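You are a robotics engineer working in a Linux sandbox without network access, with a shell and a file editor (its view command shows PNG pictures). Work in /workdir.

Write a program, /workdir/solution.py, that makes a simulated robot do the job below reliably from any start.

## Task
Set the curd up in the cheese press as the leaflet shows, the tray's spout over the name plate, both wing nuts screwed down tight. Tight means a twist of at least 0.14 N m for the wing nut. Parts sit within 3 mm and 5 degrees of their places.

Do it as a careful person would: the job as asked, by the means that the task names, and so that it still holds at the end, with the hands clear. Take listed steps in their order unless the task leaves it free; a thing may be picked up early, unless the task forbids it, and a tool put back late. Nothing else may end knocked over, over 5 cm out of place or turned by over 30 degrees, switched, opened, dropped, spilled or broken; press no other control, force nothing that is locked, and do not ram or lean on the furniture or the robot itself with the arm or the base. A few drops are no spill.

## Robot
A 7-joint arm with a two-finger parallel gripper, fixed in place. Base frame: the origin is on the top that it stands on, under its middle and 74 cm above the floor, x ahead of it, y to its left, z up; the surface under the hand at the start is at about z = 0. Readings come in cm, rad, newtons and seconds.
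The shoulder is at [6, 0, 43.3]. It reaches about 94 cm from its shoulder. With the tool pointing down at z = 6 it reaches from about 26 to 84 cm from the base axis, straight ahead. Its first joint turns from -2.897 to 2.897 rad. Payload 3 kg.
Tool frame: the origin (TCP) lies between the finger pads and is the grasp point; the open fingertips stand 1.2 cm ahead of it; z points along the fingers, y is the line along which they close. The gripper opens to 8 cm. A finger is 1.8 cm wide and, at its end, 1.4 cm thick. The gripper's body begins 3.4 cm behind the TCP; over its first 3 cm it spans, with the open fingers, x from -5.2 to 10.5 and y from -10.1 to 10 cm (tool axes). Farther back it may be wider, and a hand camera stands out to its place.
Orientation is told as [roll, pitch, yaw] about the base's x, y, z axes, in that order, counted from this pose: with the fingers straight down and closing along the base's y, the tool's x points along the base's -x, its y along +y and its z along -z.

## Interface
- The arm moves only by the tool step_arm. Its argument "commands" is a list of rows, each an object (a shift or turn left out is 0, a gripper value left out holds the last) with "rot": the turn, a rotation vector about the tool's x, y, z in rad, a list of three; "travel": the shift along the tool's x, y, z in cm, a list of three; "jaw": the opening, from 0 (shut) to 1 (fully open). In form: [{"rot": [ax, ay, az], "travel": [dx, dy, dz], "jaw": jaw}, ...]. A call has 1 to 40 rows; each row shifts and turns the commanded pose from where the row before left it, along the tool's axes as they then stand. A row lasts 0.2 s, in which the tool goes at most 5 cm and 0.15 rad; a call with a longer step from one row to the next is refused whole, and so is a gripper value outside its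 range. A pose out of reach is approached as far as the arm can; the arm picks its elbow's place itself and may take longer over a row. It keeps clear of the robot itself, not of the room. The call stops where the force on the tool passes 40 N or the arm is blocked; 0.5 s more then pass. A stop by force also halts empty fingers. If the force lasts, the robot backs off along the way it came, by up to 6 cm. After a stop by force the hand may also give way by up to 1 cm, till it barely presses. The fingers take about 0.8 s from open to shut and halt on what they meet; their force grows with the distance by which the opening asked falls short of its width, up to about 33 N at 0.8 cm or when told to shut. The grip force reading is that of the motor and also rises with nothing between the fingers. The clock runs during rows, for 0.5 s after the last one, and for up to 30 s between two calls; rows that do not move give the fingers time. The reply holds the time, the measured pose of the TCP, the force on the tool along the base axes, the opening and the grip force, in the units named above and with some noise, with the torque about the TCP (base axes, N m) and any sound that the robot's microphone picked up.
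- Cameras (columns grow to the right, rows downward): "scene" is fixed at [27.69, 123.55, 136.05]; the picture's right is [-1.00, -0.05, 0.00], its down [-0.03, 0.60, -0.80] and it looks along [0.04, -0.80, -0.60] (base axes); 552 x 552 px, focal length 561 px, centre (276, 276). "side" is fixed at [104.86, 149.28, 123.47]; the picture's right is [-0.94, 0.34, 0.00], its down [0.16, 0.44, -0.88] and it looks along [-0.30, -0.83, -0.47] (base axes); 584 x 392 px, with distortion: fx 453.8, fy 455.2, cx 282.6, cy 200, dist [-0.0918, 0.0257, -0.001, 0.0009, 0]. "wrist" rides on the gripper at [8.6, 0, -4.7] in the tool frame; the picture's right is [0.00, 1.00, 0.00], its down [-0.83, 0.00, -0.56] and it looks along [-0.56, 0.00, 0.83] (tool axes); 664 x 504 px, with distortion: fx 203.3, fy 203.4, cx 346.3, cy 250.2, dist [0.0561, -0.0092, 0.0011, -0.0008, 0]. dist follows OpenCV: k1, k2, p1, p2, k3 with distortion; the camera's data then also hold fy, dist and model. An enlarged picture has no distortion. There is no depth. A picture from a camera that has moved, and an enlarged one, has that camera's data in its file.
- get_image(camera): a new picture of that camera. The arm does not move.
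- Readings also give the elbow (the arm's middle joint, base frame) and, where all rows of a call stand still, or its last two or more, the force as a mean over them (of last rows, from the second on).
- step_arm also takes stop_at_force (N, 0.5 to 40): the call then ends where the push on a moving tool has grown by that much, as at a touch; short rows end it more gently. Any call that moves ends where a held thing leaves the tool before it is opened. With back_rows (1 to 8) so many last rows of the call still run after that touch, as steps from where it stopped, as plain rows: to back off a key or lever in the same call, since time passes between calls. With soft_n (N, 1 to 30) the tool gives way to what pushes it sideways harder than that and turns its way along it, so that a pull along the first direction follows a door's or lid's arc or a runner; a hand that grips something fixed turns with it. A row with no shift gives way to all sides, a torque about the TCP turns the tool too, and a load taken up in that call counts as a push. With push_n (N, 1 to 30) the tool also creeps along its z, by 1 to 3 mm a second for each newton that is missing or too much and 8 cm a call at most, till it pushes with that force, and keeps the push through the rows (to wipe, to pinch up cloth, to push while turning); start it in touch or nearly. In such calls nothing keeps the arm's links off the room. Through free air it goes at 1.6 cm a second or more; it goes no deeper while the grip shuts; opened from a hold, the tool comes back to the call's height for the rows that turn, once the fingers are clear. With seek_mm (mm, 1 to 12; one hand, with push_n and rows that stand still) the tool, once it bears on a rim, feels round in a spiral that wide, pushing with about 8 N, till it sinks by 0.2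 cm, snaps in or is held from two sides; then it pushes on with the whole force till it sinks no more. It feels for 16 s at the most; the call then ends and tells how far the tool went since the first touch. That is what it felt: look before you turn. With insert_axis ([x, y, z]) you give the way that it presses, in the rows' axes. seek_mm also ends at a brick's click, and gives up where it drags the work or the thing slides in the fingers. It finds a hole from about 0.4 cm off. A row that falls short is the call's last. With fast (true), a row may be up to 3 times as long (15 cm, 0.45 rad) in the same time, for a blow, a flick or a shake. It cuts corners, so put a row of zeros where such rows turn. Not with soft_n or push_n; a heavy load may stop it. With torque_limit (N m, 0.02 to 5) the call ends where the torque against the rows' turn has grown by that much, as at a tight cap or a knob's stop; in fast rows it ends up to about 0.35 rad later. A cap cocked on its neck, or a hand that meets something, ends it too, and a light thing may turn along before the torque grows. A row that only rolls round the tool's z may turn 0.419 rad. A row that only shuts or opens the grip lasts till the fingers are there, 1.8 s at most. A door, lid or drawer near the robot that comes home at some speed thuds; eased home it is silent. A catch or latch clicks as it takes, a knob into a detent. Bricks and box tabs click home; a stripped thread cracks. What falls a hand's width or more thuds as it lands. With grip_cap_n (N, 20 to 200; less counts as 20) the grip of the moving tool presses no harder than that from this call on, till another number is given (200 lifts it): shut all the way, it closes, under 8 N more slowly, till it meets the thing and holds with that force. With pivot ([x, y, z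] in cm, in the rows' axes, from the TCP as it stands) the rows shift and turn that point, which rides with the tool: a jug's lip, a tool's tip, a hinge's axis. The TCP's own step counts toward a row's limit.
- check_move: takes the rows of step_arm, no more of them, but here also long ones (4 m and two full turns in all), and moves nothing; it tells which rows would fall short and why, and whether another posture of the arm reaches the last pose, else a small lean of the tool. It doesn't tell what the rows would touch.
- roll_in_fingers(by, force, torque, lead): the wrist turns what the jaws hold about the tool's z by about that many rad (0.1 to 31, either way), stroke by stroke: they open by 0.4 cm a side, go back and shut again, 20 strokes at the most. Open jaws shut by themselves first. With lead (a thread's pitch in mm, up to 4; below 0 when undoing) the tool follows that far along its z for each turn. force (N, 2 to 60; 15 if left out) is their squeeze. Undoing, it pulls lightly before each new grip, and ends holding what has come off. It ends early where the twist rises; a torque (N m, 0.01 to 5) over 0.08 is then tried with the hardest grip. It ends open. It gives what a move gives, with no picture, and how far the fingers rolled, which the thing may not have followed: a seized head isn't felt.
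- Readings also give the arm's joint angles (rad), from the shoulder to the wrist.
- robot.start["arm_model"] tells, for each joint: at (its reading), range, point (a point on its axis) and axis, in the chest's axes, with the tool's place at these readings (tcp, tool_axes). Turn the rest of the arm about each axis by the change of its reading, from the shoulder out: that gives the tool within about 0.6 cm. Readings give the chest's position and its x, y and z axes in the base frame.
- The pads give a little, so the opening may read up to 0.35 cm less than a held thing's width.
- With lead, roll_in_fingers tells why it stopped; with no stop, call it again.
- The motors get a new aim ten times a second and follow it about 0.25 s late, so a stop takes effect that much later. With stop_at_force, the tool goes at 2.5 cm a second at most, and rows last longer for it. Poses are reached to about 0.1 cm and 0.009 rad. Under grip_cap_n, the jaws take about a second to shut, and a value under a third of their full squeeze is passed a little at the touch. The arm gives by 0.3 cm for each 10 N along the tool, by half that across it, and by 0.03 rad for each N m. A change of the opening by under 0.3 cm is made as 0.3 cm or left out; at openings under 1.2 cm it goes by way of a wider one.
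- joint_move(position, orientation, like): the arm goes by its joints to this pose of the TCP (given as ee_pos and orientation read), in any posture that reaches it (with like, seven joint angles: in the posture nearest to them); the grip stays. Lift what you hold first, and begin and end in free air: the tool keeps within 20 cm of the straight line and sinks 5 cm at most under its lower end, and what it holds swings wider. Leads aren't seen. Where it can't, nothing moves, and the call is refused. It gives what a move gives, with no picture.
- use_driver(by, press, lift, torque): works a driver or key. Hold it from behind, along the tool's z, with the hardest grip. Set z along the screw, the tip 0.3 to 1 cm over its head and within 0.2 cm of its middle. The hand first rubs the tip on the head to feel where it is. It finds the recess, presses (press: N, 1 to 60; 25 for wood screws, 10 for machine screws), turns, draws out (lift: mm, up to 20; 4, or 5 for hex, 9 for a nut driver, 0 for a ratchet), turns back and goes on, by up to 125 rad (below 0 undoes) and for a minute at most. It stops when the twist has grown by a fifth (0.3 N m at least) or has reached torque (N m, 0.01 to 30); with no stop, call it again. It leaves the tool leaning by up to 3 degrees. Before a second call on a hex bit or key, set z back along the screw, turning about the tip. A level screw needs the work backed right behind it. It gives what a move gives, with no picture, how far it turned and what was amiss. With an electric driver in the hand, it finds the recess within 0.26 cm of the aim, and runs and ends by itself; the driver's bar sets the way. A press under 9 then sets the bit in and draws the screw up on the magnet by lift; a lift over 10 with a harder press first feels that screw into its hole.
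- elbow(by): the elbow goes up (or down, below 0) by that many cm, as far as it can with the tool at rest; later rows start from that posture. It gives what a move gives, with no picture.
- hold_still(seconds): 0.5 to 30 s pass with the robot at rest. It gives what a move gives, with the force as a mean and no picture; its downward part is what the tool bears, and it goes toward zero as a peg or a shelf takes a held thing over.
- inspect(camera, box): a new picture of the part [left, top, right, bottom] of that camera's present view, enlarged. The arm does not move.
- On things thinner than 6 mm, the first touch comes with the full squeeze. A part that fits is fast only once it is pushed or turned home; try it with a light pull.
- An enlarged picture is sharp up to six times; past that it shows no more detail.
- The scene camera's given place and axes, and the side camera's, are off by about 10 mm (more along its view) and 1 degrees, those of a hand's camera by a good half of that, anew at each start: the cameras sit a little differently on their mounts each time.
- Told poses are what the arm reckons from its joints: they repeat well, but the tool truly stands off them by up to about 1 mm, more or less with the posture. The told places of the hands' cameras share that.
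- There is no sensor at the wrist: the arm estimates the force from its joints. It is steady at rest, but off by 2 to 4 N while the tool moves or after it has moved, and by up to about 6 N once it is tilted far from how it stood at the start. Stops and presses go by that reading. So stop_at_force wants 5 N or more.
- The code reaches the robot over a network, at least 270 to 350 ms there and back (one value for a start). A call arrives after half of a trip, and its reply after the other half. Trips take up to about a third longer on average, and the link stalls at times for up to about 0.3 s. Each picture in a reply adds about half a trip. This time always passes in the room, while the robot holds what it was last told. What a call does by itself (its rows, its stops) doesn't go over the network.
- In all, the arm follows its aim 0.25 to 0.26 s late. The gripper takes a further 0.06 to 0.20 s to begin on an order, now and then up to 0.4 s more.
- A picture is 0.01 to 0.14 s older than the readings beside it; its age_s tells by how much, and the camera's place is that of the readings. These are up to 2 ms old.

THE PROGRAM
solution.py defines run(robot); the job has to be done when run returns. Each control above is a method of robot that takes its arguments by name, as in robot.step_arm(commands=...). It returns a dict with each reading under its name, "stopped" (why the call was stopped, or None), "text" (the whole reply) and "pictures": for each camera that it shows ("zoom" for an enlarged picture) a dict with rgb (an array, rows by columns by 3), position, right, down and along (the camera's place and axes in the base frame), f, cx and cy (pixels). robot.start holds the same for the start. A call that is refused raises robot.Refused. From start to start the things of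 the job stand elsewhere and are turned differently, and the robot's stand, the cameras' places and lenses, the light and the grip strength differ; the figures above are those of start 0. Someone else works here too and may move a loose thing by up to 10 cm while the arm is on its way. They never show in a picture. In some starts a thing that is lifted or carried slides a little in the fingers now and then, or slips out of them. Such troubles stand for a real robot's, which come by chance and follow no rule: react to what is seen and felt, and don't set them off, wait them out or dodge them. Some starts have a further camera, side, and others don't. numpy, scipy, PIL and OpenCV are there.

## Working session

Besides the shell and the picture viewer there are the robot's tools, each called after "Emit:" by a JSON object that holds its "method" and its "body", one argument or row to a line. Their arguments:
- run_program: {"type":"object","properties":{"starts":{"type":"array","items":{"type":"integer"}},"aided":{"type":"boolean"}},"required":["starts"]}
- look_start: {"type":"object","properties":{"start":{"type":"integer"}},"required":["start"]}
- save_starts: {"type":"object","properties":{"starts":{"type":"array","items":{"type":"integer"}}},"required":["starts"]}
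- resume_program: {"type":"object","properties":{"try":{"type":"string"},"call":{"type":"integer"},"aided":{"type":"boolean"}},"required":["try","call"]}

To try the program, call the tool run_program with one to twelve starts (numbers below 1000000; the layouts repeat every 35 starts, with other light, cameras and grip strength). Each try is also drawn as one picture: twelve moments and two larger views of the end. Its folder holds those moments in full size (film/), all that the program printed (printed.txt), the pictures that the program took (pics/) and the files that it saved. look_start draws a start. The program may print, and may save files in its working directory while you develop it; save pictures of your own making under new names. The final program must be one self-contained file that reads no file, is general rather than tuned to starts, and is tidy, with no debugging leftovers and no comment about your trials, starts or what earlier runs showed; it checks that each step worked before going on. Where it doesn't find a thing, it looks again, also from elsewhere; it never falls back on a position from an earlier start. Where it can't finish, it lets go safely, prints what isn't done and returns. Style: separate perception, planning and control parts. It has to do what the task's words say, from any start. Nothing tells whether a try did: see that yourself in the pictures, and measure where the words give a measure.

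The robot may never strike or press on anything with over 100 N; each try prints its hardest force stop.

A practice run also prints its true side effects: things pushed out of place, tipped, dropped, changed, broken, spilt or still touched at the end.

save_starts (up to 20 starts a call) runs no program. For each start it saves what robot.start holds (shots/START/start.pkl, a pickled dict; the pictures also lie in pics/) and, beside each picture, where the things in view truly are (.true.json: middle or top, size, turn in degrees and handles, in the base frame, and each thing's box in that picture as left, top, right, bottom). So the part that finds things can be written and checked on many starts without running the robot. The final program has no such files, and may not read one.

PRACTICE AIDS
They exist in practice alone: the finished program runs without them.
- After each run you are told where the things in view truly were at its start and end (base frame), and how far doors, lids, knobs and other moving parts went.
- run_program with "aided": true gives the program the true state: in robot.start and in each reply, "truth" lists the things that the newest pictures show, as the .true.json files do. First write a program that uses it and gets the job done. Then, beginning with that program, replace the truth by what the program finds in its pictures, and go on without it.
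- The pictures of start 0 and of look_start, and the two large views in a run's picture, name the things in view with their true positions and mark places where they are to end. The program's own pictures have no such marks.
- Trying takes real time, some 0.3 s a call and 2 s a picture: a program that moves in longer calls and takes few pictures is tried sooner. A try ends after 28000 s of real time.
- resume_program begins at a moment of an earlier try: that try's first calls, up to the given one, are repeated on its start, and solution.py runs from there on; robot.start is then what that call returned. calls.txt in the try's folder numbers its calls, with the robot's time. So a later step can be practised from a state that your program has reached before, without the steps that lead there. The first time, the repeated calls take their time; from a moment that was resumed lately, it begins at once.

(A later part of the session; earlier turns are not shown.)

```bash
cd /workdir; cat src/c_view.py src/d_search.py
```

```text
# ======================================================================================
# Perception: pictures, and shapes fitted to their edges
# ======================================================================================

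CAMERA_IN_TOOL = Pose([8.57, 0.0, -4.63], turn(Y * -34.2 * DEG) @ turn(Z * 90 * DEG))


class View:
    """A picture of the hand's camera without distortion, and where that camera stood."""

    def __init__(self, picture, tcp, opening, mount=CAMERA_IN_TOOL):
        self.f = np.array([picture["f"], picture.get("fy", picture["f"])], float)
        self.centre = np.array([picture["cx"], picture["cy"]], float) - 0.5
        self.rgb = np.ascontiguousarray(picture["rgb"])
        if "dist" in picture:
            lens = np.array([[self.f[0], 0, self.centre[0]], [0, self.f[1], self.centre[1]],
                             [0, 0, 1]])
            self.rgb = cv2.undistort(self.rgb, lens, np.array(picture["dist"], float))
        self.size = np.array(self.rgb.shape[1::-1])
        u, _, vt = np.linalg.svd(np.array([picture[k] for k in ("right", "down", "along")]).T)
        self.tool = Pose(tcp, u @ vt @ CAMERA_IN_TOOL.R.T)
        self.eye = self.tool @ mount
        self.screens = [Body(hand_shape(round(opening, 1)), self.tool)]
        self.grey = np.zeros(3)

    def project(self, points):
        q = self.eye.local(points)
        return self.centre + self.f * q[..., :2] / np.maximum(q[..., 2:], 1e-3)

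    def ray(self, pixels):
        q = (np.asarray(pixels, float) - self.centre) / self.f
        return unit(np.concatenate([q, np.ones_like(q[..., :1])], -1) @ self.eye.R.T)

    def on_level(self, pixels, z):
        ray = self.ray(pixels)
        return self.eye.p + ray * ((z - self.eye.p[2]) / np.minimum(ray[..., 2], -1e-3))[..., None]

    def inside(self, pixels, border=3):
        return ((pixels >= border) & (pixels <= self.size - 1 - border)).all(-1)

    def shows(self, points, screens=()):
        """Which of the points lie in the picture with nothing in front of them."""
        shown = self.inside(self.project(points))
        for screen in [*self.screens, *screens]:
            if shown.any():
                shown[shown] = ~screen.hides(points[shown], self.eye.p)
        return shown

    def pixels_per_cm(self, point):
        return self.f[0] / max(self.eye.local(point)[2], 1.0)

    @functools.lru_cache(maxsize=8)
    def logs(self, sigma):
        """The logarithms of red, green and blue, blurred."""
        return cv2.log(cv2.GaussianBlur(self.rgb.astype(np.float32), (0, 0), sigma) + 10.0)

    def grid(self, step):
        return np.dstack(np.meshgrid(*[np.arange(0.0, n, step) for n in self.size]))

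    def balance(self, board, screens, otherwise):
        """Takes the colour of the grey board as neutral."""
        points = self.on_level(self.grid(14).reshape(-1, 2), BOARD_TOP)
        points = points[board.distance(points - 0.3 * Z) < -0.25]
        points = points[self.shows(points, screens)]
        self.grey = otherwise
        if len(points) > 80:
            self.grey = np.median(sample(self.logs(1.0), self.project(points)[None])[0], axis=0)

    def tint(self, colours, pixels):
        """How like the colours the picture is at some pixels, from 0 to 1."""
        logs = sample(self.logs(1.0), pixels) - self.grey
        features = logs @ np.array([[1, 0, 1 / 3], [-1, -1, 1 / 3], [0, 1, 1 / 3]])
        return np.max([np.exp(-0.5 * (((features - mean) / spread) ** 2).sum(-1))
                       for mean, spread in colours], axis=0).astype(np.float32)

    @functools.lru_cache(maxsize=8)
    def coil_outline(self, sigma, radius):
        """What is red, with gaps up to twice the radius filled in."""
        logs = self.logs(1.0)
        clear = (logs[..., 0] - logs[..., 1] < 0.5) | (logs[..., 0] + logs[..., 2] < 2 * logs[..., 1] + 0.2)
        clear = cv2.medianBlur(clear.astype(np.uint8), 3)
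        near = cv2.distanceTransform(clear, cv2.DIST_L2, cv2.DIST_MASK_PRECISE) <= radius
        filled = cv2.distanceTransform(near.astype(np.uint8), cv2.DIST_L2,
                                       cv2.DIST_MASK_PRECISE) > radius
        return cv2.GaussianBlur(0.7 * filled.astype(np.float32), (0, 0), sigma)

    def strips(self, body, pixels, sigma):
        """The picture at some pixels, with colour boosted against light and shade."""
        sigma = max(1.0, round(sigma * 2) / 2)
        if body.shape.coil:
            radius = 3 * round(self.pixels_per_cm(body.middle) / 4)
            return np.dstack([sample(self.coil_outline(sigma, radius), pixels)] * 3)
        logs = sample(self.logs(sigma), pixels)
        return 1.6 * logs - logs.mean(-1, keepdims=True)


def sample(image, pixels):
    pixels = np.asarray(pixels, np.float32)
    return cv2.remap(image, pixels[..., 0], pixels[..., 1], cv2.INTER_LINEAR,
                     borderMode=cv2.BORDER_REPLICATE)


def nearest_edges(view, body, pixels, normals, span):
    """Seeks an edge within span pixels along each normal: (offset, trust from 0 to 1)."""
    pitch = max(0.7, span / 8)
    sigma, aside = max(1.0, 0.8 * pitch), max(2.0, 1.3 * pitch)
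    count = int(np.ceil(span / pitch)) + 2
    offsets = pitch * np.arange(-count, count + 1)
    across = pixels[:, None] + offsets[None, :, None] * normals[:, None]
    along = (normals[:, ::-1] * (-1, 1))[:, None] * aside
    strips = [view.strips(body, across + k * along, sigma) for k in (-1, 0, 1)]
    profile = sum(strips) / 3
    slope = np.linalg.norm(profile[:, 2:] - profile[:, :-2], axis=-1) * sigma / pitch
    skew = np.linalg.norm(strips[2] - strips[0], axis=-1)[:, 2:-2] * sigma / aside
    left, mid, right = slope[:, :-2], slope[:, 1:-1], slope[:, 2:]
    offsets = offsets[2:-2]
    trust = mid ** 2 / (mid ** 2 + 0.035 ** 2) / (1 + (skew / (0.45 * mid + 1e-6)) ** 4)
    trust *= (mid >= left) & (mid > right)
    best = (trust * mid ** 0.3 * np.exp(-0.5 * (offsets / (0.7 * span)) ** 2)).argmax(1)
    pick = np.arange(len(pixels)), best
    bend = np.minimum(left[pick] - 2 * mid[pick] + right[pick], -1e-9)
    fine = np.clip(0.5 * (left[pick] - right[pick]) / bend, -0.5, 0.5)
    return offsets[best] + pitch * fine, trust[pick]


class Match:
    """A body's edge points, paired with the edges found within span (cm) of them in a view."""

    def __init__(self, view, body, span, screens=()):
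        (points,), tangents, (seen,) = body.shape.edges(body.pose.local([view.eye.p]))
        points, tangents = points[seen], tangents[seen]
        pixels = view.project(body.pose(points))
        ahead = view.project(body.pose(points + 0.01 * tangents)) - pixels
        self.view, self.scale = view, view.pixels_per_cm(body.middle)
        seen = np.zeros(len(points), bool)
        cells = (pixels / (0.8 * body.shape.step * self.scale)).round() @ (1, 1e4)
        seen[np.unique(cells, return_index=True)[1]] = True
        seen &= np.linalg.norm(ahead, axis=1) > 0.002 * self.scale
        self.facing = seen.sum()
        seen &= view.shows(body.pose(points), screens)
        self.points, self.normals = points[seen], unit(ahead[seen])[:, ::-1] * (-1, 1)
        self.span = max(2.0, max(span, body.shape.play) * self.scale)
        self.offset = self.trust = np.zeros(0)
        if seen.any():
            self.offset, self.trust = nearest_edges(view, body, pixels[seen], self.normals,
                                                    self.span)
        self.targets = pixels[seen] + self.offset[:, None] * self.normals

    def equations(self, pose, middle):
        """Normal equations for the twist about middle that brings the points to their edges."""
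        view, world = self.view, pose(self.points)
        q = view.eye.local(world)
        miss = ((view.project(world) - self.targets) * self.normals).sum(1)
        g = self.normals * view.f / q[:, 2:]
        g = np.c_[g, -(g * q[:, :2]).sum(1) / q[:, 2]] @ view.eye.R.T
        J = np.c_[g, np.cross(world - middle, g)]
        spread = max(0.6, self.span / 3)
        weight = self.trust / (1 + (miss / spread) ** 2) ** 2 / spread ** 2 * min(1, 40 / len(q))
        return J.T @ (weight[:, None] * J), J.T @ (weight * miss)


def slack(across, up, tilt, yaw):
    """How far a fit may be expected to move a body: cm, cm, degrees, degrees."""
    return slack_along(np.eye(3), (across, across, up), (tilt, tilt, yaw))


def slack_along(axes, shifts, turns):
    """The same along and about any three axes, as the stiffness that holds a fit back."""
    frame = np.kron(np.eye(2), axes)
    return frame @ np.diag(np.r_[shifts, np.multiply(turns, DEG)] ** -2.0) @ frame.T


def fit(body, views, spans, leeway, screens=(), about=None):
    """The body moved till its edges lie on those that the views show.

    The leeway holds for turns about its middle, or about a given place.
    """
    pivot = Pose(body.shape.middle if about is None else body.pose.local(about))
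    anchor = pose = body.pose @ pivot
    for span in spans:
        matches = [Match(view, body.placed(pose @ pivot.inv()), span, screens) for view in views]
        for _ in range(3):
            H, b = leeway, leeway @ pose.twist_from(anchor)
            for match in matches:
                if len(match.points) > 3:
                    h, g = match.equations(pose @ pivot.inv(), pose.p)
                    H, b = H + h, b + g
            pose = pose.nudged(-np.linalg.solve(H, b))
    return body.placed(pose @ pivot.inv())


def support(body, views, screens=(), least_shown=0.7, give=0.0):
    """The share of the body's visible edges that the views bear out.

    It counts against the body if less than least_shown of its edges are visible at all.
    With give, the body may first slide about that far to suit each view.
    """
    bodies = [fit(body, [view], narrowing(give), slack(give, 0.01, 0.1, 0.3), screens)
              if give else body for view in views]
    matches = [Match(view, body, 0.08, screens) for view, body in zip(views, bodies)]
    found = sum((m.trust * np.exp(-0.5 * (m.offset / (0.5 * m.span)) ** 2)).sum() for m in matches)
    return found / max(sum(len(m.trust) for m in matches),
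                       least_shown * np.mean([m.facing for m in matches]), 10)


def narrowing(span):
    """Spans for a fit that begins with edges up to span away."""
    return [s for s in span * 0.55 ** np.arange(8) if s > 0.06] + [0.05, 0.05]


# ======================================================================================
# Perception: finding things
# ======================================================================================

SLIDE, DIRECTIONS = 12, 8
SURE = 0.4


def grain(shape):
    """The step, in cm, by which a shape's outline is slid over a picture."""
    return float(np.clip(0.07 * shape.reach, 0.12, 0.5))


def edge_maps(patch):
    """How clearly each cell of a patch shows an edge across each of several directions."""
    gx, gy = (cv2.Sobel(patch, -1, 1 - k, k) / 4 for k in (0, 1))
    xx, xy, yy = ((a * b).sum(-1) for a, b in ((gx, gx), (gx, gy), (gy, gy)))
    a = (np.arange(DIRECTIONS, dtype=np.float32) * np.pi / DIRECTIONS)[:, None, None]
    across = np.sqrt(np.abs(xx * np.cos(a) ** 2 + xy * np.sin(2 * a) + yy * np.sin(a) ** 2))
    pure = np.maximum(across - 1.3 * np.roll(across, DIRECTIONS // 2, axis=0), 0)
    return np.array([cv2.GaussianBlur(p / (p + 0.08), (0, 0), 0.6) for p in pure])


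def slide_outline(view, shape, rotations, middle, colours=None):
    """Slides a shape in each rotation over the picture round middle.

    Gives each rotation's best score, and the pixel at which the shape's middle then lies.
    """
    step = grain(shape) * view.pixels_per_cm(middle)
    half = int(2 * shape.reach / grain(shape)) + SLIDE
    size, centre = 2 * half + 1, view.project(middle)
    grid = centre + step * (np.dstack(np.meshgrid(np.arange(size), np.arange(size))) - half)
    body = Body(shape, Pose(middle - shape.middle))
    maps = edge_maps(view.strips(body, grid, 0.55 * step)) * view.inside(grid)
    slides = np.array(list(itertools.product(range(-SLIDE, SLIDE + 1), repeat=2)))

    def cells(points):
        pixels = view.project((points - shape.middle) @ rotations.transpose(0, 2, 1) + middle)
        index = np.clip(np.round((pixels - centre) / step), SLIDE - half, half - SLIDE) + half
        return pixels, (index @ (1, size)).astype(np.int32)

    every = max(1, (len(shape.points) + len(shape.walls)) // 130)
    points, tangents, seen = shape.edges((view.eye.p - middle) @ rotations + shape.middle, every)
    pixels, index = cells(points)
    ahead = cells(points + 0.01 * tangents)[0] - pixels
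    direction = np.round(np.arctan2(ahead[..., 0], -ahead[..., 1]) / np.pi * DIRECTIONS)
    index += (direction % DIRECTIONS).astype(np.int32) * size ** 2
    shifts = (slides @ (1, size)).astype(np.int32)
    scores = np.array([maps.take(i[s, None] + shifts).mean(0) for i, s in zip(index, seen)])
    if colours:
        patch = view.tint(colours, grid)
        scores *= [0.3 + patch.take(i[:, None] + shifts).mean(0) for i in cells(shape.filling)[1]]
    return scores.max(1), centre + step * slides[scores.argmax(1)]


def peaks(image, radius, least):
    """The pixels (column, row) that top an image within radius, highest first."""
    size = 2 * int(radius) + 1
    tops = (image > least) & (image >= cv2.dilate(image, np.ones((size, size))))
    rows, columns = np.nonzero(tops)
    return np.c_[columns, rows][np.argsort(-image[rows, columns])]


def best(finds):
    """The first in rank of some (score, body) pairs."""
    return max(finds, key=lambda find: find[0], default=(0.0, None))


def refit(body, views, spans, leeway, screens=(), least_shown=0.7):
    """The best of several fits, one from each span, as (support, body)."""
    bodies = [fit(body, views, narrowing(span), leeway, screens) for span in spans]
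    return best((support(b, views, screens, least_shown), b) for b in bodies)


def camera_mount(views):
    """(support, pose): where the camera truly sits on the hand, from each open finger."""
    H, b = np.eye(3) * 1e-3, np.zeros(3)
    for side, view in zip(SIDES, views):
        view.screens = []
        finger = open_fingers_shape([side])
        middle = view.tool(finger.middle)
        ray = view.ray(slide_outline(view, finger, view.tool.R[None], middle)[1][0])
        across = np.eye(3) - np.outer(ray, ray)
        H, b = H + across, b + across @ (view.eye.p - middle)
    fingers = Body(open_fingers_shape(SIDES), views[0].tool.shifted(np.linalg.solve(H, b)))
    fingers = fit(fingers, views, [0.2, 0.12, 0.07, 0.04, 0.025, 0.02], slack(1, 1, 1, 1))
    return support(fingers, views), fingers.pose.inv() @ views[0].eye


def press_candidates(view):
    """Places where something green and large enough for the bed may lie on the table."""
    logs = view.logs(1.5)
    green = np.minimum(logs[..., 1] - logs[..., 0], logs[..., 1] - logs[..., 2] + 0.05) > 0.1
    grid = np.dstack(np.meshgrid(*[np.arange(-110.0, 111)] * 2, [BED_TOP]))
< truncated 58 characters >id))
    top *= view.shows(grid.reshape(-1, 3)).reshape(top.shape)
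    score = cv2.GaussianBlur(top, (0, 0), 4.5) - cv2.GaussianBlur(top, (0, 0), 13)
    places = [grid[row, column] for column, row in peaks(score, 8, 0.2)]
    return [p for p in places if np.linalg.norm(p[:2]) < 90]


def press_near(view, place, screens=()):
    """(support, body) for the press near a place, whichever way round it stands."""
    middle, rotations = np.r_[place[:2], PRESS.middle[2]], yaws(45, np.pi)
    scores, pixels = slide_outline(view, PRESS, rotations, middle)
    starts = [Pose(view.on_level(pixels[k], middle[2]) - PRESS.middle, rotations[k])
              for k in np.argsort(-scores)[:2]]
    return best(refit(Body(PRESS, pose), [view], (1.2, 0.7), slack(2, 0.05, 0.1, 5), screens)
                for pose in starts)


def name_plate_sides(press, view):
    """How yellow the strip is along each long side of the bed, the -y side first."""
    strip = np.mgrid[-2.5:2.6:0.25, 6.4:7.0:0.05, 1.8:3.4:0.2].reshape(3, -1).T
    shares = []
    for side in SIDES:
        points = press.pose(strip * (1, side, 1))
        shares.append(view.tint(YELLOW, view.project(points)[None]).mean()
                      * view.shows(points, [press]).mean())
    return np.array(shares)


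def find_leaflets(board, overview, views):
    """The leaflet that stands by the board, in a list that is empty if none is seen."""
    u, v = np.mgrid[-19:20:5.4, 0.06:1:0.17].reshape(2, -1)
    face = np.c_[u, 9.6 * v, 26.5 * v]
    beside = np.vstack([face[:6] - 4 * X, face[-6:] + 4 * X, face[::6] * X - 2 * Y])
    feet = board.pose(np.mgrid[-50:51:2.0, -40:41:2.0, 0:1].reshape(3, -1).T)
    feet = feet[board.distance(feet + 0.5 * Z) > 0]
    paper = cv2.GaussianBlur(overview.tint(PAPER, overview.grid(1)), (0, 0), 2)
    guesses = []
    for R in yaws(48):
        inner, outer = (sample(paper, overview.project(feet[:, None] + p @ R.T)).mean(1)
                        for p in (face, beside))
        k = np.argmax(inner - outer)
        guesses.append((inner[k] - outer[k], Pose(feet[k], R)))
    guesses.sort(key=lambda guess: -guess[0])
    score, leaflet = best(refit(Body(LEAFLET, pose), [overview, *views], (3.0,),
                                slack(3, 0.1, 0.3, 8)) for _, pose in guesses[:4])
    return [leaflet] if score > 0.3 else []


def cloth_heights(relief, views, screens):
    """A generous mound wherever the views agree on a broad patch of yellow or green."""
    every = 4
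    cells = np.moveaxis(np.indices(np.array(relief.heights.shape) // every), 0, -1) * every
    places = relief.places(cells + every / 2, 1.5)
    seen, coloured = np.zeros((2, *places.shape[:2]))
    for view in views:
        shown = view.shows(places.reshape(-1, 3), screens).reshape(seen.shape)
        seen += shown
        coloured += shown * (view.tint(YELLOW + GREEN, view.project(places)) > 0.15)
    patch = (coloured > 0.7 * seen).astype(np.uint8)
    for operation, size in ((cv2.MORPH_CLOSE, 3), (cv2.MORPH_OPEN, 17), (cv2.MORPH_DILATE, 3)):
        disc = cv2.getStructuringElement(cv2.MORPH_ELLIPSE, (size, size))
        patch = cv2.morphologyEx(patch, operation, disc)
    inward = cv2.distanceTransform(patch, cv2.DIST_L2, 3) * every * relief.CELL
    return cv2.resize(np.minimum(2.0 * inward, 11), relief.heights.shape[::-1])


def circle_votes(view, kind, pixels, cell):
    """How clearly the circles of a kind show round each of a grid of pixels."""
    step = np.linalg.norm(np.median(np.diff(pixels, axis=0), axis=(0, 1)))
    maps = edge_maps(view.strips(Part(kind, Pose()), pixels, 0.5 * step))
    votes = 1.0
    for radius in kind.circles:
        ring = 0.0
        for k in range(2 * DIRECTIONS):
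            a = k * np.pi / DIRECTIONS
            shift = np.round(radius / cell * np.array([np.sin(a), np.cos(a)])).astype(int)
            ring += np.roll(maps[k % DIRECTIONS], -shift, (0, 1)) / (2 * DIRECTIONS)
        votes = votes * ring
    return votes ** (1 / len(kind.circles))


def sightings(kind, view, scene):
    """(strength, place) for the spots in a view that look most like a part of this kind."""
    size = min(kind.shape.reach, 1.5 if kind is CROSSBAR_KIND else 3.0)
    cell = max(0.13, max(kind.circles) / 16 if kind.circles else size / 7)
    rim = view.on_level(np.array([(0, 0), (0, 1), (1, 0), (1, 1)]) * view.size, 2.0)[:, :2]
    low, high = view.eye.p[:2] + np.clip([rim.min(0), rim.max(0)] - view.eye.p[:2], -50, 50)
    pixels = view.project(np.dstack(np.meshgrid(np.arange(low[0], high[0], cell),
                                                np.arange(low[1], high[1], cell), [2.0])))
    tint = view.tint(kind.colours, pixels) * view.inside(pixels)
    inner, outer = (cv2.GaussianBlur(tint, (0, 0), share * size / cell) for share in (0.5, 1.3))
    strength = inner - outer
    if kind.circles:
        strength = circle_votes(view, kind, pixels, cell) * np.minimum(3 * inner, 1)
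    found = []
    for column, row in peaks(strength.astype(np.float32), size / cell, 0.04)[:25]:
        pixel = pixels[row, column]
        place = scene.ground.landing(view.eye.p, view.ray(pixel), min(kind.shape.middle[2], 1.0))
        if scene.may_hold_part(place) and view.shows(place[None], scene.fixtures)[0]:
            level = scene.ground.under(place) + kind.shape.middle[2]
            found.append((strength[row, column], view.on_level(pixel, level)))
    return found[:4]


def likeness(part, views, screens, least_shown=0.7, give=0.0):
    """How well the views bear out both the edges and the colour of a part."""
    tints = [0.0]
    for view in views:
        points = part.pose(part.shape.filling)
        points = points[view.shows(points, screens)]
        if len(points) > 5:
            tints.append(view.tint(part.kind.colours, view.project(points)[None]).mean())
    rise = abs(part.pose.axis[2]) if part.kind.reversible else part.pose.axis[2]
    return (support(part, views, screens, least_shown, give) * min(1.0, 0.2 + 2.5 * max(tints))
            * (0.75 if rise < np.cos(part.kind.usual_lean * DEG) else 1.0))


def resting(kind, rotation, view, pixel, middle, ground):
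    """The part, turned so, that lies on the ground near middle and shows at a pixel."""
    corners = (kind.shape.corners - kind.shape.middle) @ rotation.T
    for _ in range(2):
        level = (ground.under(middle + 0.85 * corners) - corners[:, 2]).max()
        middle = view.on_level(pixel, np.clip(level, middle[2] - 1.5, middle[2] + 1.5))
    return Part(kind, Pose(middle - rotation @ kind.shape.middle, rotation))


def laid_flat(part, ground):
    """The part set exactly upright or on its side on level ground, if it nearly lies so."""
    axis = part.pose.axis
    flat = unit(axis * (1, 1, 0)) if abs(axis[2]) < 0.5 else np.sign(axis[2]) * Z
    if angle(axis, flat) > 16 * DEG:
        return None
    part = part.turned(swing(axis, flat))
    low = part.corners[part.corners[:, 2] < part.corners[:, 2].min() + 0.3]
    levels = ground.under(low.mean(0) + 0.5 * (low - low.mean(0)))
    sink = part.corners[:, 2].min() - levels.max()
    if abs(sink) > 0.7 or np.mean(levels > levels.max() - 0.2) < 0.45:
        return None
    return part.placed(part.pose.shifted(-sink * Z))


def sharpened(part, views, ground, screens, span):
    """(likeness, part) after a fit; lying flat is taken where it fits about as well."""
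    part = fit(part, views, narrowing(span), slack(1, 0.3, 10, 10), screens)
    score, flat = likeness(part, views, screens), laid_flat(part, ground)
    if flat:
        tilt = 0.1 if abs(flat.pose.axis[2]) > 0.5 else 1.0
        flat = fit(flat, views, narrowing(0.6 * span), slack(1, 0.02, tilt, 10), screens)
        flat_score = likeness(flat, views, screens, give=0.15 * (len(views) > 1))
        if flat_score > 0.9 * score:
            return max(score, flat_score), flat
    return score, part


def by_its_spout(tray, views, screens):
    """(support, tray), turned by quarters till its spout lies where the views show one."""
    turned = [tray.placed(tray.pose @ Pose(R=R)) for R in yaws(4)]
    return best((support(Body(SPOUT, t.pose), views, screens, give=0.12), t) for t in turned)


def locate(kind, place, views, ground, screens, thorough=False):
    """(likeness, part) for the part of this kind that fits best near a place."""
    def margin(view):
        return min(*view.project(place), *view.size - view.project(place))

    def fits_from(view, middle):
        scores, pixels = slide_outline(view, kind.shape, kind.attitudes, middle, kind.colours)
        level = kind.attitudes[:, 2, 2] > 0.999
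        return fits([resting(kind, kind.attitudes[k], view, pixels[k], middle, ground)
                     for k in {*np.argsort(-scores)[:3], np.argmax(scores * level)}])

    def fits(starts):
        return [sharpened(part, views, ground, screens, 2 * grain(kind.shape)) for part in starts]

    views = sorted((v for v in views if v.shows(place[None], screens)[0]), key=margin)[:-3:-1]
    found = fits_from(views[0], place) if views else []
    score, part = best(found)
    if score < 0.5 * SURE:
        return score, part
    if thorough or score < 1.4 * SURE:
        found += fits_from(views[-1], part.middle)
        part = best(found)[1]
    if kind is TRAY_KIND:
        return best(fits([by_its_spout(part, views, screens)[1]]))
    if thorough:
        found += fits(part.turned(turn(R[0] * 10 * DEG)) for R in yaws(4))
    return best(found)


def find_parts(kind, count, views, scene, taken):
    """Up to count parts of a kind, the likeliest first, away from the bodies taken."""
    def apart(place, bodies):
        return all(body.distance(place) > 0.3 and np.linalg.norm(body.middle - place) > 1.5
                   for body in bodies)

    spots = sorted((spot for view in views for spot in sightings(kind, view, scene)),
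                   key=lambda spot: -spot[0])
    found, tried = [], []
    for _, place in spots:
        sure = [part for score, part in found if score > 1.3 * SURE]
        if len(sure) >= count or len(tried) > count + 7:
            break
        if apart(place, taken + sure) and all(np.linalg.norm((place - p)[:2]) > 5 * grain(kind.shape)
                                              for p in tried):
            tried.append(place)
            score, part = locate(kind, place, views, scene.ground, scene.screens)
            if score > 0.6 * SURE and scene.may_hold_part(part.middle):
                piled = any(np.linalg.norm((part.middle - body.middle)[:2]) < 0.5 * body.shape.reach
                            for body in taken if body.shape is not CROSSBAR)
                found.append((score * scene.trust_in(part) * (0.5 if piled else 1), part))
    parts = []
    for _, part in sorted(found, key=lambda find: -find[0]):
        if apart(part.middle, taken + parts):
            parts.append(part)
    return parts[:count]


def in_hand(expected, view):
    """(support, part) for a held part, which may have slid or swung between the pads.

    One picture does not tell how far off a coil is, so only a plain change counts for it.
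    """
    axes, pads, coil = view.tool.R, view.tool(PAD_MIDDLE), expected.shape.coil
    leeway = (slack_along(axes, (0.001, 0.001, 0.1), (0.05, 4, 0.05)) if coil
              else slack_along(axes, (0.15, 0.04, 0.1), (1.5, 4, 1.5)))

    def from_start(drop, swung, span):
        pose = Pose(pads - drop * Z, turn(axes[:, 1] * swung * DEG)) @ expected.pose.shifted(-pads)
        part = fit(expected.placed(pose), [view], narrowing(span), leeway, about=pads)
        return support(part, [view], least_shown=0.3), part

    score, part = best(from_start(0, 0, span) for span in (0.35, 0.15))
    if score < 0.6:
        drops = np.arange(0, max(1.3, expected.shape.middle[2]) + 0.1, 0.43)
        other = best(from_start(drop, swung, 0.4)
                     for drop in drops for swung in (0, -12, 12, -28, 28))
        if other[0] > 1.15 * score:
            score, part = other
    if coil and np.linalg.norm(part.corners - expected.corners, axis=1).max() < 0.25:
        return score, expected
    return score, part


class Scene:
    """What is known to stand where. Seated parts are kept in the press's axes."""

    def __init__(self, press):
        self.press, self.board = press, Body(BOARD, press.pose)
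        self.stand, self.leaflets = Body(ROBOT_STAND, Pose()), []
        self.cloth = Relief(press.pose)
        self.loose, self.seated, self.false_leads = [], {}, []
        self.update()

    def update(self):
        """Builds the reliefs anew: of what parts may lie on, and of that with the leaflet."""
        self.ground = Relief(self.board.pose).with_bodies([self.board, self.press, *self.stack])
        self.standing = self.ground.with_bodies(self.leaflets)

    @property
    def stack(self):
        return [Part(step.kind, self.press.pose @ pose) for step, pose in self.seated.items()]

    @property
    def fixtures(self):
        return [self.stand, *self.leaflets]

    @property
    def screens(self):
        return [self.press, *self.fixtures, *self.stack]

    def others(self, part):
        """The loose parts but for the one that lies where this part does."""
        return [p for p in self.loose
                if p.kind is not part.kind or np.linalg.norm(p.middle - part.middle) > 1.5]

    def everything(self):
        return self.standing.with_bodies([self.stand, *self.loose], self.cloth.heights)

    def may_hold_part(self, place):
        return bool((np.abs(self.board.pose.local(place)[:2]) < (56, 42)).all() and place[2] < 20
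                    and self.standing.under(place) < self.ground.under(place) + 2
                    and self.cloth.under(place) < 5)

    def trust_in(self, part):
        """Halved for each time that a closer look found no such part there."""
        return 0.5 ** sum(lead.kind is part.kind and np.linalg.norm(lead.middle - part.middle) < 2
                          for lead in self.false_leads)

    def note_seated(self, step, part):
        pose = Pose(part.pose.p, swing(part.pose.axis, Z) @ part.pose.R)
        self.seated[step] = self.press.pose.inv() @ pose
        if step.kind is not NUT_KIND:
            self.seated[step].p[2] = step.kind.seat
        self.loose = self.others(part)
        self.update()

    def note_surroundings(self, overview, views):
        if views:
            self.board = refit(self.board, views, (1.0, 0.3), slack(0.5, 0.02, 0.05, 1))[1]
        self.leaflets = find_leaflets(self.board, overview, views) or self.leaflets
        self.cloth = Relief(self.board.pose)
        self.cloth.heights[:] = cloth_heights(self.cloth, [overview, *views], self.screens)
        self.update()

    def note_loose_parts(self, views):
        wanted = collections.Counter(s.kind for s in LEAFLET_STEPS if s not in self.seated)
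        self.loose = []
        for kind, count in wanted.items():
            self.loose += find_parts(kind, count, views, self, self.loose + self.stack)
```

```bash
cd /workdir; cat src/e_arm.py src/f_plan.py
```

```text
# ======================================================================================
# Planning: what the arm reaches and which way it goes
# ======================================================================================

FLANGE_BACK, WRIST_OFFSET, LINK_RADIUS = 20.7, 8.8, 6.2
WRIST_SPAN, FULL_STRETCH = (27.0, 69.0), 71.3


def spin(axes, angles):
    """Rotation matrices about one axis for many angles."""
    k = np.cross(np.eye(3), axes)
    return (np.eye(3) + np.sin(angles)[:, None, None] * k
            + (1 - np.cos(angles))[:, None, None] * (k @ k))


class Kinematics:
    def __init__(self, start):
        model = start["arm_model"]
        chest = Pose(start["chest position"], np.array(start["chest axes"]).T)
        self.zero = np.array(model["at"])
        self.low, self.high = np.array(model["range"]).T
        self.points = chest(model["point"])
        self.axes = unit(np.array(model["axis"]) @ chest.R.T)
        self.tool = chest @ Pose(model["tcp"], np.array(model["tool_axes"]).T)
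        self.shoulder = self.points[0]

    def forward(self, joints):
        """For rows of joint angles: joint points, joint axes, tool places and tool axes."""
        R, t = np.tile(np.eye(3), (len(joints), 1, 1)), np.zeros((len(joints), 3))
        points, axes = [], []
        for i, (point, axis) in enumerate(zip(self.points, self.axes)):
            points.append(R @ point + t)
            axes.append(R @ axis)
            R = R @ spin(axis, joints[:, i] - self.zero[i])
            t = points[-1] - R @ point
        return np.stack(points, 1), np.stack(axes, 1), R @ self.tool.p + t, R @ self.tool.R

    def polar(self, pose):
        """A tool pose as azimuth, radius, height, roll and two angles of lean."""
        x, y = pose.p[:2] - self.shoulder[:2]
        azimuth = np.arctan2(y, x)
        relative = turn(-Z * azimuth) @ pose.R @ FINGERS_DOWN
        lean = swing(Z, relative[:, 2])
        roll = (rotvec(lean.T @ relative)[2] + 135 * DEG) % (2 * np.pi) - 135 * DEG
        return np.r_[azimuth, np.hypot(x, y), pose.p[2], roll, rotvec(lean)[:2]]

    def from_polar(self, polar):
        azimuth, radius, height, roll = polar[:4]
        radial = turn(Z * azimuth)
        return Pose(np.r_[self.shoulder[:2] + radius * radial[:2, 0], height],
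                    radial @ turn(np.r_[polar[4:], 0]) @ turn(Z * roll) @ FINGERS_DOWN)

    def wrist_span(self, pose):
        """How far from the shoulder the wrist stands, with the elbow up."""
        flange = pose.p - FLANGE_BACK * pose.axis - self.shoulder
        inward = -unit(np.r_[flange[:2], 0]) - 0.3 * Z * (pose.axis[:2] @ unit(flange[:2]))
        return np.linalg.norm(flange + WRIST_OFFSET * unit(inward - pose.axis * (inward @ pose.axis)))

    def within_span(self, pose, least, most):
        """The pose, moved toward or away from the shoulder till the arm reaches it."""
        outward = unit(np.r_[pose.p[:2] - self.shoulder[:2], 0])
        for _ in range(60):
            span = self.wrist_span(pose)
            if least <= span <= most:
                break
            pose = pose.shifted(outward * (0.4 if span < least else -0.4))
        return pose

    def solve(self, poses):
        """Joint angles with the elbow as high as the limits allow, and each one's strain.

        The strain is 0 for an easy pose, about 1 for an awkward one, infinite out of reach.
        """
        places, frames = np.array([p.p for p in poses]), np.array([p.R for p in poses])
        polar = np.array([self.polar(p) for p in poses])
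        joints = np.tile([0, 0.3, 0, 2.1, 0, 0.75, 0], (len(poses), 1))
        joints[:, 0], joints[:, 6] = polar[:, 0], -polar[:, 3]
        scale = np.r_[np.ones(3), np.full(3, 25.0)]
        for step in range(30):
            joints = np.clip(joints, self.low + 0.03, self.high - 0.03)
            points, axes, tcp, R = self.forward(joints)
            miss = scale * np.c_[places - tcp, rotvec(frames @ R.transpose(0, 2, 1))]
            J = (scale * np.concatenate([np.cross(axes, tcp[:, None] - points), axes], 2))
            inverse = J @ np.linalg.inv(J.transpose(0, 2, 1) @ J + 2.0 * np.eye(6))
            wish = self._crowding(joints) * -1.5
            wish[:, 2] -= 0.3 * joints[:, 2]
            wish *= step < 22
            change = wish + np.einsum("nij,nj->ni", inverse, miss - np.einsum("nij,ni->nj", J, wish))
            joints = joints + change / np.maximum(1, np.abs(change).max(1, keepdims=True) / 0.4)
        strain = (np.abs(joints[:, 2] * np.sin(joints[:, 1])) + 0.3 * np.abs(joints[:, 2])
                  + 6 * (self._crowding(joints) ** 2).sum(1)
                  + 3 * np.maximum(joints[:, 3] - 2.8, 0) + 2 * np.maximum(1.0 - joints[:, 3], 0))
        strain[(np.linalg.norm(miss, axis=1) > 0.15) | (joints[:, 3] < 0.68)] = np.inf
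        return joints, strain

    def _crowding(self, joints):
        crowding = (np.maximum(joints - (self.high - 0.45), 0)
                    + np.minimum(joints - (self.low + 0.45), 0))
        crowding[:, 3] = 0
        return crowding

    def sweep(self, start, end):
        """The tool's poses while the joints turn evenly from start to end."""
        _, _, places, frames = self.forward(np.linspace(start, end, 12))
        return [Pose(p, R) for p, R in zip(places, frames)]

    def elbow_height(self, joints):
        return self.forward(joints[None])[0][0, 3, 2]

    def link_balls(self, joints):
        """Centres of balls, LINK_RADIUS wide, that cover the forearm and wrist."""
        points, axes, _, _ = self.forward(joints)
        elbow, wrist, side = points[:, 3], points[:, 5], axes[:, 5]
        balls = [wrist + s * (elbow - wrist) + d * side
                 for s in (0, 0.15, 0.3, 0.5, 0.75, 1) for d in (0, 6.5 * (s < 0.6))]
        return np.stack(balls, 1)


def straight(start, end, step=1.0, turn_step=0.1):
    """Poses along the straight way from start (left out) to end."""
    twist = end.twist_from(start)
    count = int(np.ceil(max(np.linalg.norm(twist[:3]) / step,
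                            np.linalg.norm(twist[3:]) / turn_step, 1e-6)))
    return [start.nudged(twist * (i + 1) / count) for i in range(count)]


def arched(kinematics, start, end, height, step=3.5, turn_step=0.12):
    """Poses that rise from start to a height, go round the shoulder and sink to end."""
    rise = start.shifted(Z * max(0.0, height - start.p[2]))
    sink = end.shifted(Z * max(0.0, height - end.p[2]))
    a, b = kinematics.polar(rise), kinematics.polar(sink)
    count = int(np.ceil(max(np.linalg.norm((b - a)[:3] * (max(a[1], b[1]), 1, 1)) / step,
                            (abs((b - a)[[0, 3]].sum()) + np.linalg.norm((b - a)[4:])) / turn_step,
                            1e-6)))
    poses = (straight(start, rise, step)
             + [kinematics.from_polar(a + (b - a) * (i + 1) / count) for i in range(count)]
             + straight(sink, end, step))
    spans = kinematics.wrist_span(start), kinematics.wrist_span(end)
    limited = []
    for pose in poses[:-1]:
        room = [0.3 * np.linalg.norm(pose.p - p.p) for p in (start, end)]
        least = min(WRIST_SPAN[0], spans[0] + room[0], spans[1] + room[1])
        most = max(WRIST_SPAN[1], spans[0] - room[0], spans[1] - room[1])
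        limited.append(kinematics.within_span(pose, least - 0.1, most + 0.1))
    return limited + [end]



# ======================================================================================
# Planning: where to look from, how to take a part and where to put it
# ======================================================================================

HAND_POINTS = surface_points(hand_solids(), 1.1)
FINGER_POINTS = surface_points(finger_solids(0.0)[3:], 0.45)
EASY = 6.0
STEEPEST = np.cos(66 * DEG)
STARTING_TURN = 112 * DEG


def finger_points(opening):
    right = FINGER_POINTS + Y * opening / 2
    return np.vstack([right, right * (1, -1, 1)])


def carried(poses, points):
    """The points, given in the tool's axes, at each of the tool's poses."""
    places, frames = np.array([p.p for p in poses]), np.array([p.R for p in poses])
    return points @ frames.transpose(0, 2, 1) + places[:, None]


def crowding(room):
    """The cost of having only so many cm of room."""
    return np.where(room > 0.1, 0.3 / np.clip(room, 0.1, 1.5) - 0.2, np.inf)


def alike(part):
    """Poses at which the part would look the same; round parts are taken by steps."""
    pose = part.pose
    if not part.kind.turns and abs(pose.axis[2]) < 0.9999:
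        level = unit(np.cross(Z, pose.axis))
        pose = Pose(pose.p, np.array([np.cross(level, pose.axis), level, pose.axis]).T)
    ends = [pose] + [pose @ Pose(2 * part.shape.middle, turn(Y * np.pi))] * part.kind.reversible
    return [end @ Pose(R=R) for end in ends for R in yaws(part.kind.turns or 24)]


def pinches(part):
    """Grips that suit a part just as it lies, for when none of its own can be had."""
    points = part.pose(surface_points(part.shape.solids, 0.07 * part.shape.reach)) - part.middle
    found = []
    for heading, tilt, roll in itertools.product(range(0, 360, 15), (-25, 0, 25, 45), (-15, 0, 15)):
        R = tool_axes(heading * DEG, tilt * DEG) @ turn(X * roll * DEG)
        local = points @ R
        for x, depth in itertools.product((-0.7, 0, 0.7), (0.4, 0.8, 1.2, 1.6)):
            q = local + (x, 0, depth)
            inset = np.minimum(0.85 - np.abs(q[:, 0]), np.minimum(q[:, 2] + 0.45, 1.15 - q[:, 2]))
            touched, firm = q[inset > 0], q[inset > 0.2]
            if len(firm) < 8:
                continue
            ends = [firm[s * firm[:, 1] > (s * firm[:, 1]).max() - 0.1].mean(0) for s in SIDES]
            width, skew = np.ptp(touched[:, 1]), angle(ends[1] - ends[0], Y)
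            edgy = width - np.ptp(firm[:, 1])
            centre = (touched[:, 1].max() + touched[:, 1].min()) / 2
            passing = np.abs(q[np.abs(q[:, 0]) < 1.1, 1] - centre).max() - width / 2
            if 0.3 < width < 7.4 and skew < 0.4 and edgy < 0.3 and passing < 0.45:
                tool = Pose(part.middle - R @ (x, -centre, depth), R)
                found.append(Grip(part.pose.inv() @ tool, width,
                                  3 * skew + 3 * edgy + abs(x) + depth, False))
    return found


def tip_grips(nut):
    """Level grips across the wing tips of a lying nut, which rests on its hub and one tip."""
    along, corners = unit(nut.pose.axis * (1, 1, 0)), nut.corners
    across = corners @ np.cross(Z, along)
    tips, found = corners[[across.argmin(), across.argmax()]], []
    for flip, tilt, gap in itertools.product((0, np.pi), range(-25, 66, 5), (0.09, 0.2)):
        R = tool_axes(np.arctan2(along[1], along[0]) + flip, tilt * DEG)
        level = corners[:, 2].min() + gap - (FINGER_POINTS @ R[2]).min()
        places = np.r_[tips.mean(0)[:2], level] + np.arange(-1, 1, 0.04)[:, None] * along
        x, _, z = np.abs((tips - places[:, None]) @ R - 0.36 * Z).T
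        inset = np.minimum(np.minimum(0.89 - x, 0.83 - z), (1.48 - x - z) * 0.7).min(0)
        if inset.max() > 0.12:
            found.append(Grip(nut.pose.inv() @ Pose(places[inset.argmax()], R), np.ptp(across),
                              12 * max(0.0, 0.3 - inset.max()), False))
    return found


def turned_about(place, pose, by):
    """The pose, turned about the upright line through a place."""
    return Pose(place, turn(Z * by)) @ pose.shifted(-place)


def seat_of(step, press):
    return press.pose @ Pose([step.side * POST_X, 0, step.kind.seat])


def sits_in_place(step, part, press):
    """Whether a part, as it was seen, sits on its seat."""
    kind, seat = step.kind, seat_of(step, press)
    off = part.pose.p - seat.p
    low, high = (-1.0, 0.6) if kind is NUT_KIND else (-0.5, 0.5)
    if kind in (TRAY_KIND, CROSSBAR_KIND) and (
            max(np.sum(R * part.pose.R) for R in seat.R @ yaws(kind.turns)) < 1 + 2 * np.cos(5 * DEG)):
        return False
    lean = 10 if step.side else 6 if kind in (BLOCK_KIND, CROSSBAR_KIND) else 4.5
    return (np.linalg.norm(off[:2]) < (0.3 if kind.soft else 0.4) and low < off[2] < high
            and angle(part.pose.axis, Z) < lean * DEG)


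@dataclasses.dataclass
class Choice:
    """A pose for the tool with its cost, and the pose that the part then has."""
    cost: float = np.inf
    tool: Pose = None
    part: Pose = None
    grip: Grip = None


@dataclasses.dataclass
class Transfer:
    """A way to take a part and put it down: on its seat, or on the board to be taken anew."""
    cost: float = np.inf
    pick: Choice = None
    put: Choice = None
    to_seat: bool = False

    def __bool__(self):
        return self.pick is not None


def cheapest(choices, further_cost, limit=np.inf):
    """The choice that costs least once further_cost is added, if any costs under limit."""
    choices, found = sorted(choices, key=lambda choice: choice.cost), Choice()
    for k in range(0, len(choices), 48):
        batch = [c for c in choices[k:k + 48] if c.cost < min(limit, found.cost - 0.15)]
        if not batch:
            break
        for choice, extra in zip(batch, further_cost([c.tool for c in batch])):
            if choice.cost + extra < min(limit, found.cost):
                found = dataclasses.replace(choice, cost=choice.cost + extra)
    return found


def summed(*costs):
    """A cost of poses that asks each later cost only for the poses still possible."""
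    def total(poses):
        sums = np.zeros(len(poses))
        for cost in costs:
            possible = np.flatnonzero(np.isfinite(sums))
            if len(possible):
                sums[possible] += cost([poses[i] for i in possible])
        return sums
    return total


class Planner:
    def __init__(self, kinematics, scene):
        self.kinematics, self.scene = kinematics, scene
        self.unreached = []

    def posture_cost(self, poses):
        joints, cost = self.kinematics.solve(poses)
        balls = self.kinematics.link_balls(joints)
        room = np.min([balls[..., 2] - self.scene.ground.under(balls).clip(0, 5)]
                      + [body.distance(balls) for body in [self.scene.press, *self.scene.leaflets]],
                      axis=(0, 2))
        for other in self.unreached:
            apart = np.abs([p.twist_from(other) for p in poses]) / (2, 2, 2, 0.2, 0.2, 0.2)
            cost[apart.max(1) < 1] = np.inf
        return cost + crowding(0.5 * (room - LINK_RADIUS - 0.5))

    def way_out(self, tool):
        """Straight up within the fingers' plane; along the fingers where the stand overhangs."""
        column = tool(finger_points(6.0))[:, None] + np.arange(0, 12, 3)[:, None] * Z
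        if self.scene.stand.distance(column).min() < 0.7:
            return -tool.axis
        return unit(Z - tool.R[:, 1] * tool.R[2, 1])

    def hand_cost(self, bodies, held=()):
        """The cost of tool poses among some bodies, for fingers that close round what is held."""
        scene = self.scene
        for_fingers = scene.standing.with_bodies(bodies)
        for_hand = for_fingers.with_bodies([scene.stand, *held])

        def cost(opening, width):
            def fingers(poses):
                points = carried(poses, finger_points(opening))
                shut = for_fingers.gaps(carried(poses, finger_points(width)))[0]
                room = np.minimum(for_fingers.clearance(points), scene.stand.distance(points).min(1))
                return crowding(room * (shut > 0.03)) + in_cloth(points)

            def hand(poses):
                points = carried(poses, HAND_POINTS)
                return crowding(for_hand.clearance(points) - 0.35) + in_cloth(points)

            return summed(fingers, hand, self.posture_cost)

        def in_cloth(points):
            return (scene.cloth.under(points) - points[..., 2]).max(1).clip(0) ** 2

        return cost

    def viewpoint(self, points, distance, now, slant=0.0, earlier=(), towards=None):
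        """A tool pose from which the camera sees the points, slant away from straight down.

        Its line of sight differs from the earlier ones, and is near towards if that is given.
        """
        target, choices = points.mean(0), []
        azimuth = self.kinematics.polar(Pose(target))[0]
        for yaw, tilt, aside in itertools.product(range(-90, 181, 30), (-15, 0, 12, 24), (8, 20, 32)):
            R = tool_axes(azimuth + yaw * DEG, tilt * DEG)
            sight = R @ turn(Y * -aside * DEG) @ Z
            cost = (4 * (angle(sight, -Z) - slant) ** 2
                    + sum(4 * max(0, 0.7 - angle(sight, other)) for other in earlier)
                    + (0 if towards is None else 6 * angle(sight, towards) ** 2)
                    + 0.12 * np.linalg.norm(rotvec(R @ now.R.T)))
            for scale in (1.0, 1.25, 1.6):
                place = target - scale * distance * sight - R @ CAMERA_IN_TOOL.p
                choices.append(Choice(cost + 1.5 * (scale - 1), Pose(place, R)))
        relief = self.scene.everything()
        hand = np.vstack([HAND_POINTS[::2], finger_points(FULL_OPENING)[::2]])
        screens = [body for body in self.scene.screens + self.scene.loose
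                   if np.linalg.norm(body.middle - target) > 2]

        def room(poses):
            return np.where(relief.gaps(carried(poses, hand))[-1] > 2.5, 0, np.inf)

        def hidden(poses):
            eyes = np.repeat(carried(poses, CAMERA_IN_TOOL.p[None]), len(points), 1).reshape(-1, 3)
            covered = [body.hides(np.tile(points, (len(poses), 1)), eyes) for body in screens]
            return 4 * np.any(covered, axis=0).reshape(len(poses), -1).mean(1)

        return cheapest(choices, summed(room, hidden, self.posture_cost)).tool

    def keeps_clear(self, opening, held, over):
        """A test of whether the hand, and what it holds, passes so far over everything."""
        points = np.vstack([HAND_POINTS[::2], finger_points(opening)[::3]]
                           + ([held.pose(held.shape.skin)] if held else []))
        relief = self.scene.everything()
        return lambda poses: all((relief.gaps(carried(poses[k:k + 20], points))[-1] > over).all()
                                 for k in range(0, len(poses), 20))

    def route(self, start, end, opening, held=None):
        """The lowest arch from start to end that keeps clear of everything."""
        clear = self.keeps_clear(opening, held, 1.0)
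        for height in np.arange(min(start.p[2], end.p[2]), 48, 2.5):
            poses = arched(self.kinematics, start, end, height)
            fine = [p for a, b in zip([start] + poses, poses) for p in straight(a, b, 1.5, 0.12)]
            if clear([p for p in fine if all(np.abs(p.twist_from(q)) @ (1, 1, 0, 10, 10, 10) > 0.6
                                             for q in (start, end))]):
                break
        return poses

    def insertion(self, step, grip, cost=None, limit=np.inf):
        """The best pose in which to let a part go over its seat."""
        kind, seat = step.kind, seat_of(step, self.scene.press)
        cost = cost or self.hand_cost(self.scene.loose)
        count = kind.turns if kind in (TRAY_KIND, CROSSBAR_KIND) else 24
        choices = [Choice(1.2 * drop, pose @ grip.tool, pose, grip)
                   for drop in {0, kind.drop / 2, kind.drop} for R in yaws(count)
                   for pose in [seat @ Pose(drop * Z, R)]]
        costs = [cost(grip.release, grip.width)]
        if kind is NUT_KIND:
            costs.append(lambda poses: self.posture_cost(
                [turned_about(seat.p, pose, -STARTING_TURN) for pose in poses]))
        return cheapest(choices, summed(*costs), limit)

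    def free_spots(self, part, relief):
        """Some places on the board with room for the part, the roomiest and handiest first."""
        spots = self.scene.board.pose(np.mgrid[-30:31:2.0, -16:13:2.0, BOARD_TOP:2].reshape(3, -1).T)
        radii = np.arange(0.0, 13, 0.75)
        rise = relief.under(spots[:, None, None] + radii[:, None, None] * yaws(32)[:, 0]) - BOARD_TOP
        flat, free = (np.where(blocked.any(2), radii[:, None].T, 13).min(1)
                      for blocked in (np.abs(rise) > 0.2, rise > 0.2))
        radius = np.linalg.norm(spots[:, :2] - self.kinematics.shoulder[:2], axis=1)
        merit = (free + np.minimum(flat, 5) - 0.25 * np.abs(radius - 47)
                 - 0.04 * np.linalg.norm(spots - part.middle, axis=1))
        long = part.kind is CROSSBAR_KIND
        chosen = []
        for k in np.argsort(-merit):
            if (flat[k] > (2 if long else min(part.shape.reach, 6) + 0.7)
                    and all(np.linalg.norm(spots[k] - other) > 5 for other in chosen)):
                chosen.append(spots[k])
        return chosen[:12 if long else 4]

    def putting_aside(self, part, bodies):
        """A planner of where to let a part go on the board: upright, or in some attitude."""
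        relief = self.scene.standing.with_bodies([self.scene.stand, *bodies])
        spots, cost = self.free_spots(part, relief), self.hand_cost(bodies)
        outline = part.shape.skin[::3] * 1.05

        def attitudes_for(grip):
            closing, most = grip.tool.R[:, 1], part.kind.settles * DEG
            for base in (np.eye(3), swing(closing, unit(closing * (1, 1, 0)))):
                for lean in np.unique(np.linspace(-most, most, 9)):
                    R = turn(base @ closing * lean) @ base
                    if angle(R[:, 2], Z) <= most + 0.01:
                        yield 1.5 * (angle(R[:, 2], Z) / max(most, 0.1)) ** 2, R

        def plan(grip, attitude=None, limit=np.inf):
            choices = []
            for price, R in attitudes_for(grip) if attitude is None else [(0.0, attitude)]:
                if (R @ grip.tool.R)[2, 2] > -STEEPEST or price > limit:
                    continue
                height = 0.06 - (part.shape.corners @ R[2]).min()
                poses = [Pose(spot + height * Z, yaw) @ Pose(R=R) for spot in spots
                         for yaw in self.scene.board.pose.R @ yaws(12)]
                levels = relief.under(carried(poses, outline)) if poses else []
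                choices += [Choice(price + 0.1 * (k // 12), pose @ grip.tool, pose, grip)
                            for k, (pose, level) in enumerate(zip(poses, levels))
                            if level.max() < BOARD_TOP + 0.2 and level.mean() > 0.9 * BOARD_TOP]
            return cheapest(choices, cost(grip.release, grip.width), limit)

        return plan

    def best_transfer(self, part, grips, poses, putting, limit=np.inf):
        """The transfer with the grip that serves both taking and putting best."""
        options = []
        for grip in grips:
            frames = [(pose, pose.R @ grip.tool.R) for pose in poses]
            choices = [Choice(grip.cost + 0.6 * (1 + R[2, 2]) + 5 * R[2, 1] ** 2,
                              pose @ grip.tool, pose, grip)
                       for pose, R in frames if R[2, 2] < -STEEPEST and abs(R[2, 1]) < 0.45]
            options += [choices] * bool(choices)
        cost, found = self.hand_cost(self.scene.others(part), [part]), Transfer()
        for choices in sorted(options, key=lambda choices: min(c.cost for c in choices)):
            grip, room = choices[0].grip, min(limit, found.cost - 0.2)
            pick = cheapest(choices, cost(grip.opening, grip.width), room)
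            put = putting(pick, room - pick.cost) if pick.tool else Choice()
            if put.tool:
                found = Transfer(pick.cost + put.cost, pick, put)
        return found

    def direct(self, part, step):
        cost = self.hand_cost(self.scene.others(part))
        found = self.best_transfer(part, [g for g in part.kind.grips if g.final], alike(part),
                                   lambda pick, limit: self.insertion(step, pick.grip, cost, limit))
        return dataclasses.replace(found, to_seat=True)

    def relocation(self, part, easy, limit=np.inf):
        """The transfer that brings a part to a free spot: upright if it can, else as it lies."""
        plan = self.putting_aside(part, self.scene.others(part))

        def upright(pick, most):
            return plan(pick.grip, None, most)

        def as_it_lies(pick, most):
            return plan(pick.grip, pick.part.R, most)

        found = self.best_transfer(part, part.kind.grips, alike(part), upright, limit)
        if part.kind is NUT_KIND and abs(part.pose.axis[2]) < 0.6:
            found = self.best_transfer(part, tip_grips(part), [part.pose], upright,
                                       min(limit, found.cost)) or found
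        if found.cost > easy:
            found = self.best_transfer(part, part.kind.grips, alike(part), as_it_lies,
                                       min(limit, found.cost) - 3.5) or found
        if not found and limit == np.inf:
            found = self.best_transfer(part, pinches(part), [part.pose], as_it_lies)
        return found

    def transfer(self, part, step, moves=0):
        """How to take a part: straight to its seat, or first to a spot where it lies better.

        The more moves it has had already, the more awkward a grip may be.
        """
        easy, direct = EASY * (1 + moves), self.direct(part, step)
        if direct.cost < easy:
            return direct
        return self.relocation(part, easy, direct.cost - 3) or direct

    def shut_in_later(self, part, step):
        """The parts still to be seated before this one, if they would bar the way to it."""
        before = [Part(s.kind, seat_of(s, self.scene.press))
                  for s in LEAFLET_STEPS[:LEAFLET_STEPS.index(step)] if s not in self.scene.seated]
        if np.abs(self.scene.press.pose.local(part.middle)[:2] / (22, 17)).max() > 1 or not before:
            return []
        later = Planner(self.kinematics, copy.copy(self.scene))
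        gone = {body.kind for body in before} - {part.kind}
        later.scene.loose = [p for p in self.scene.loose if p.kind not in gone]
        later.scene.standing = self.scene.standing.with_bodies(before)
        taken = later.best_transfer(part, part.kind.grips, alike(part),
                                    lambda pick, most: Choice(0.0, pick.tool), EASY)
        return [] if taken.pick else before
```

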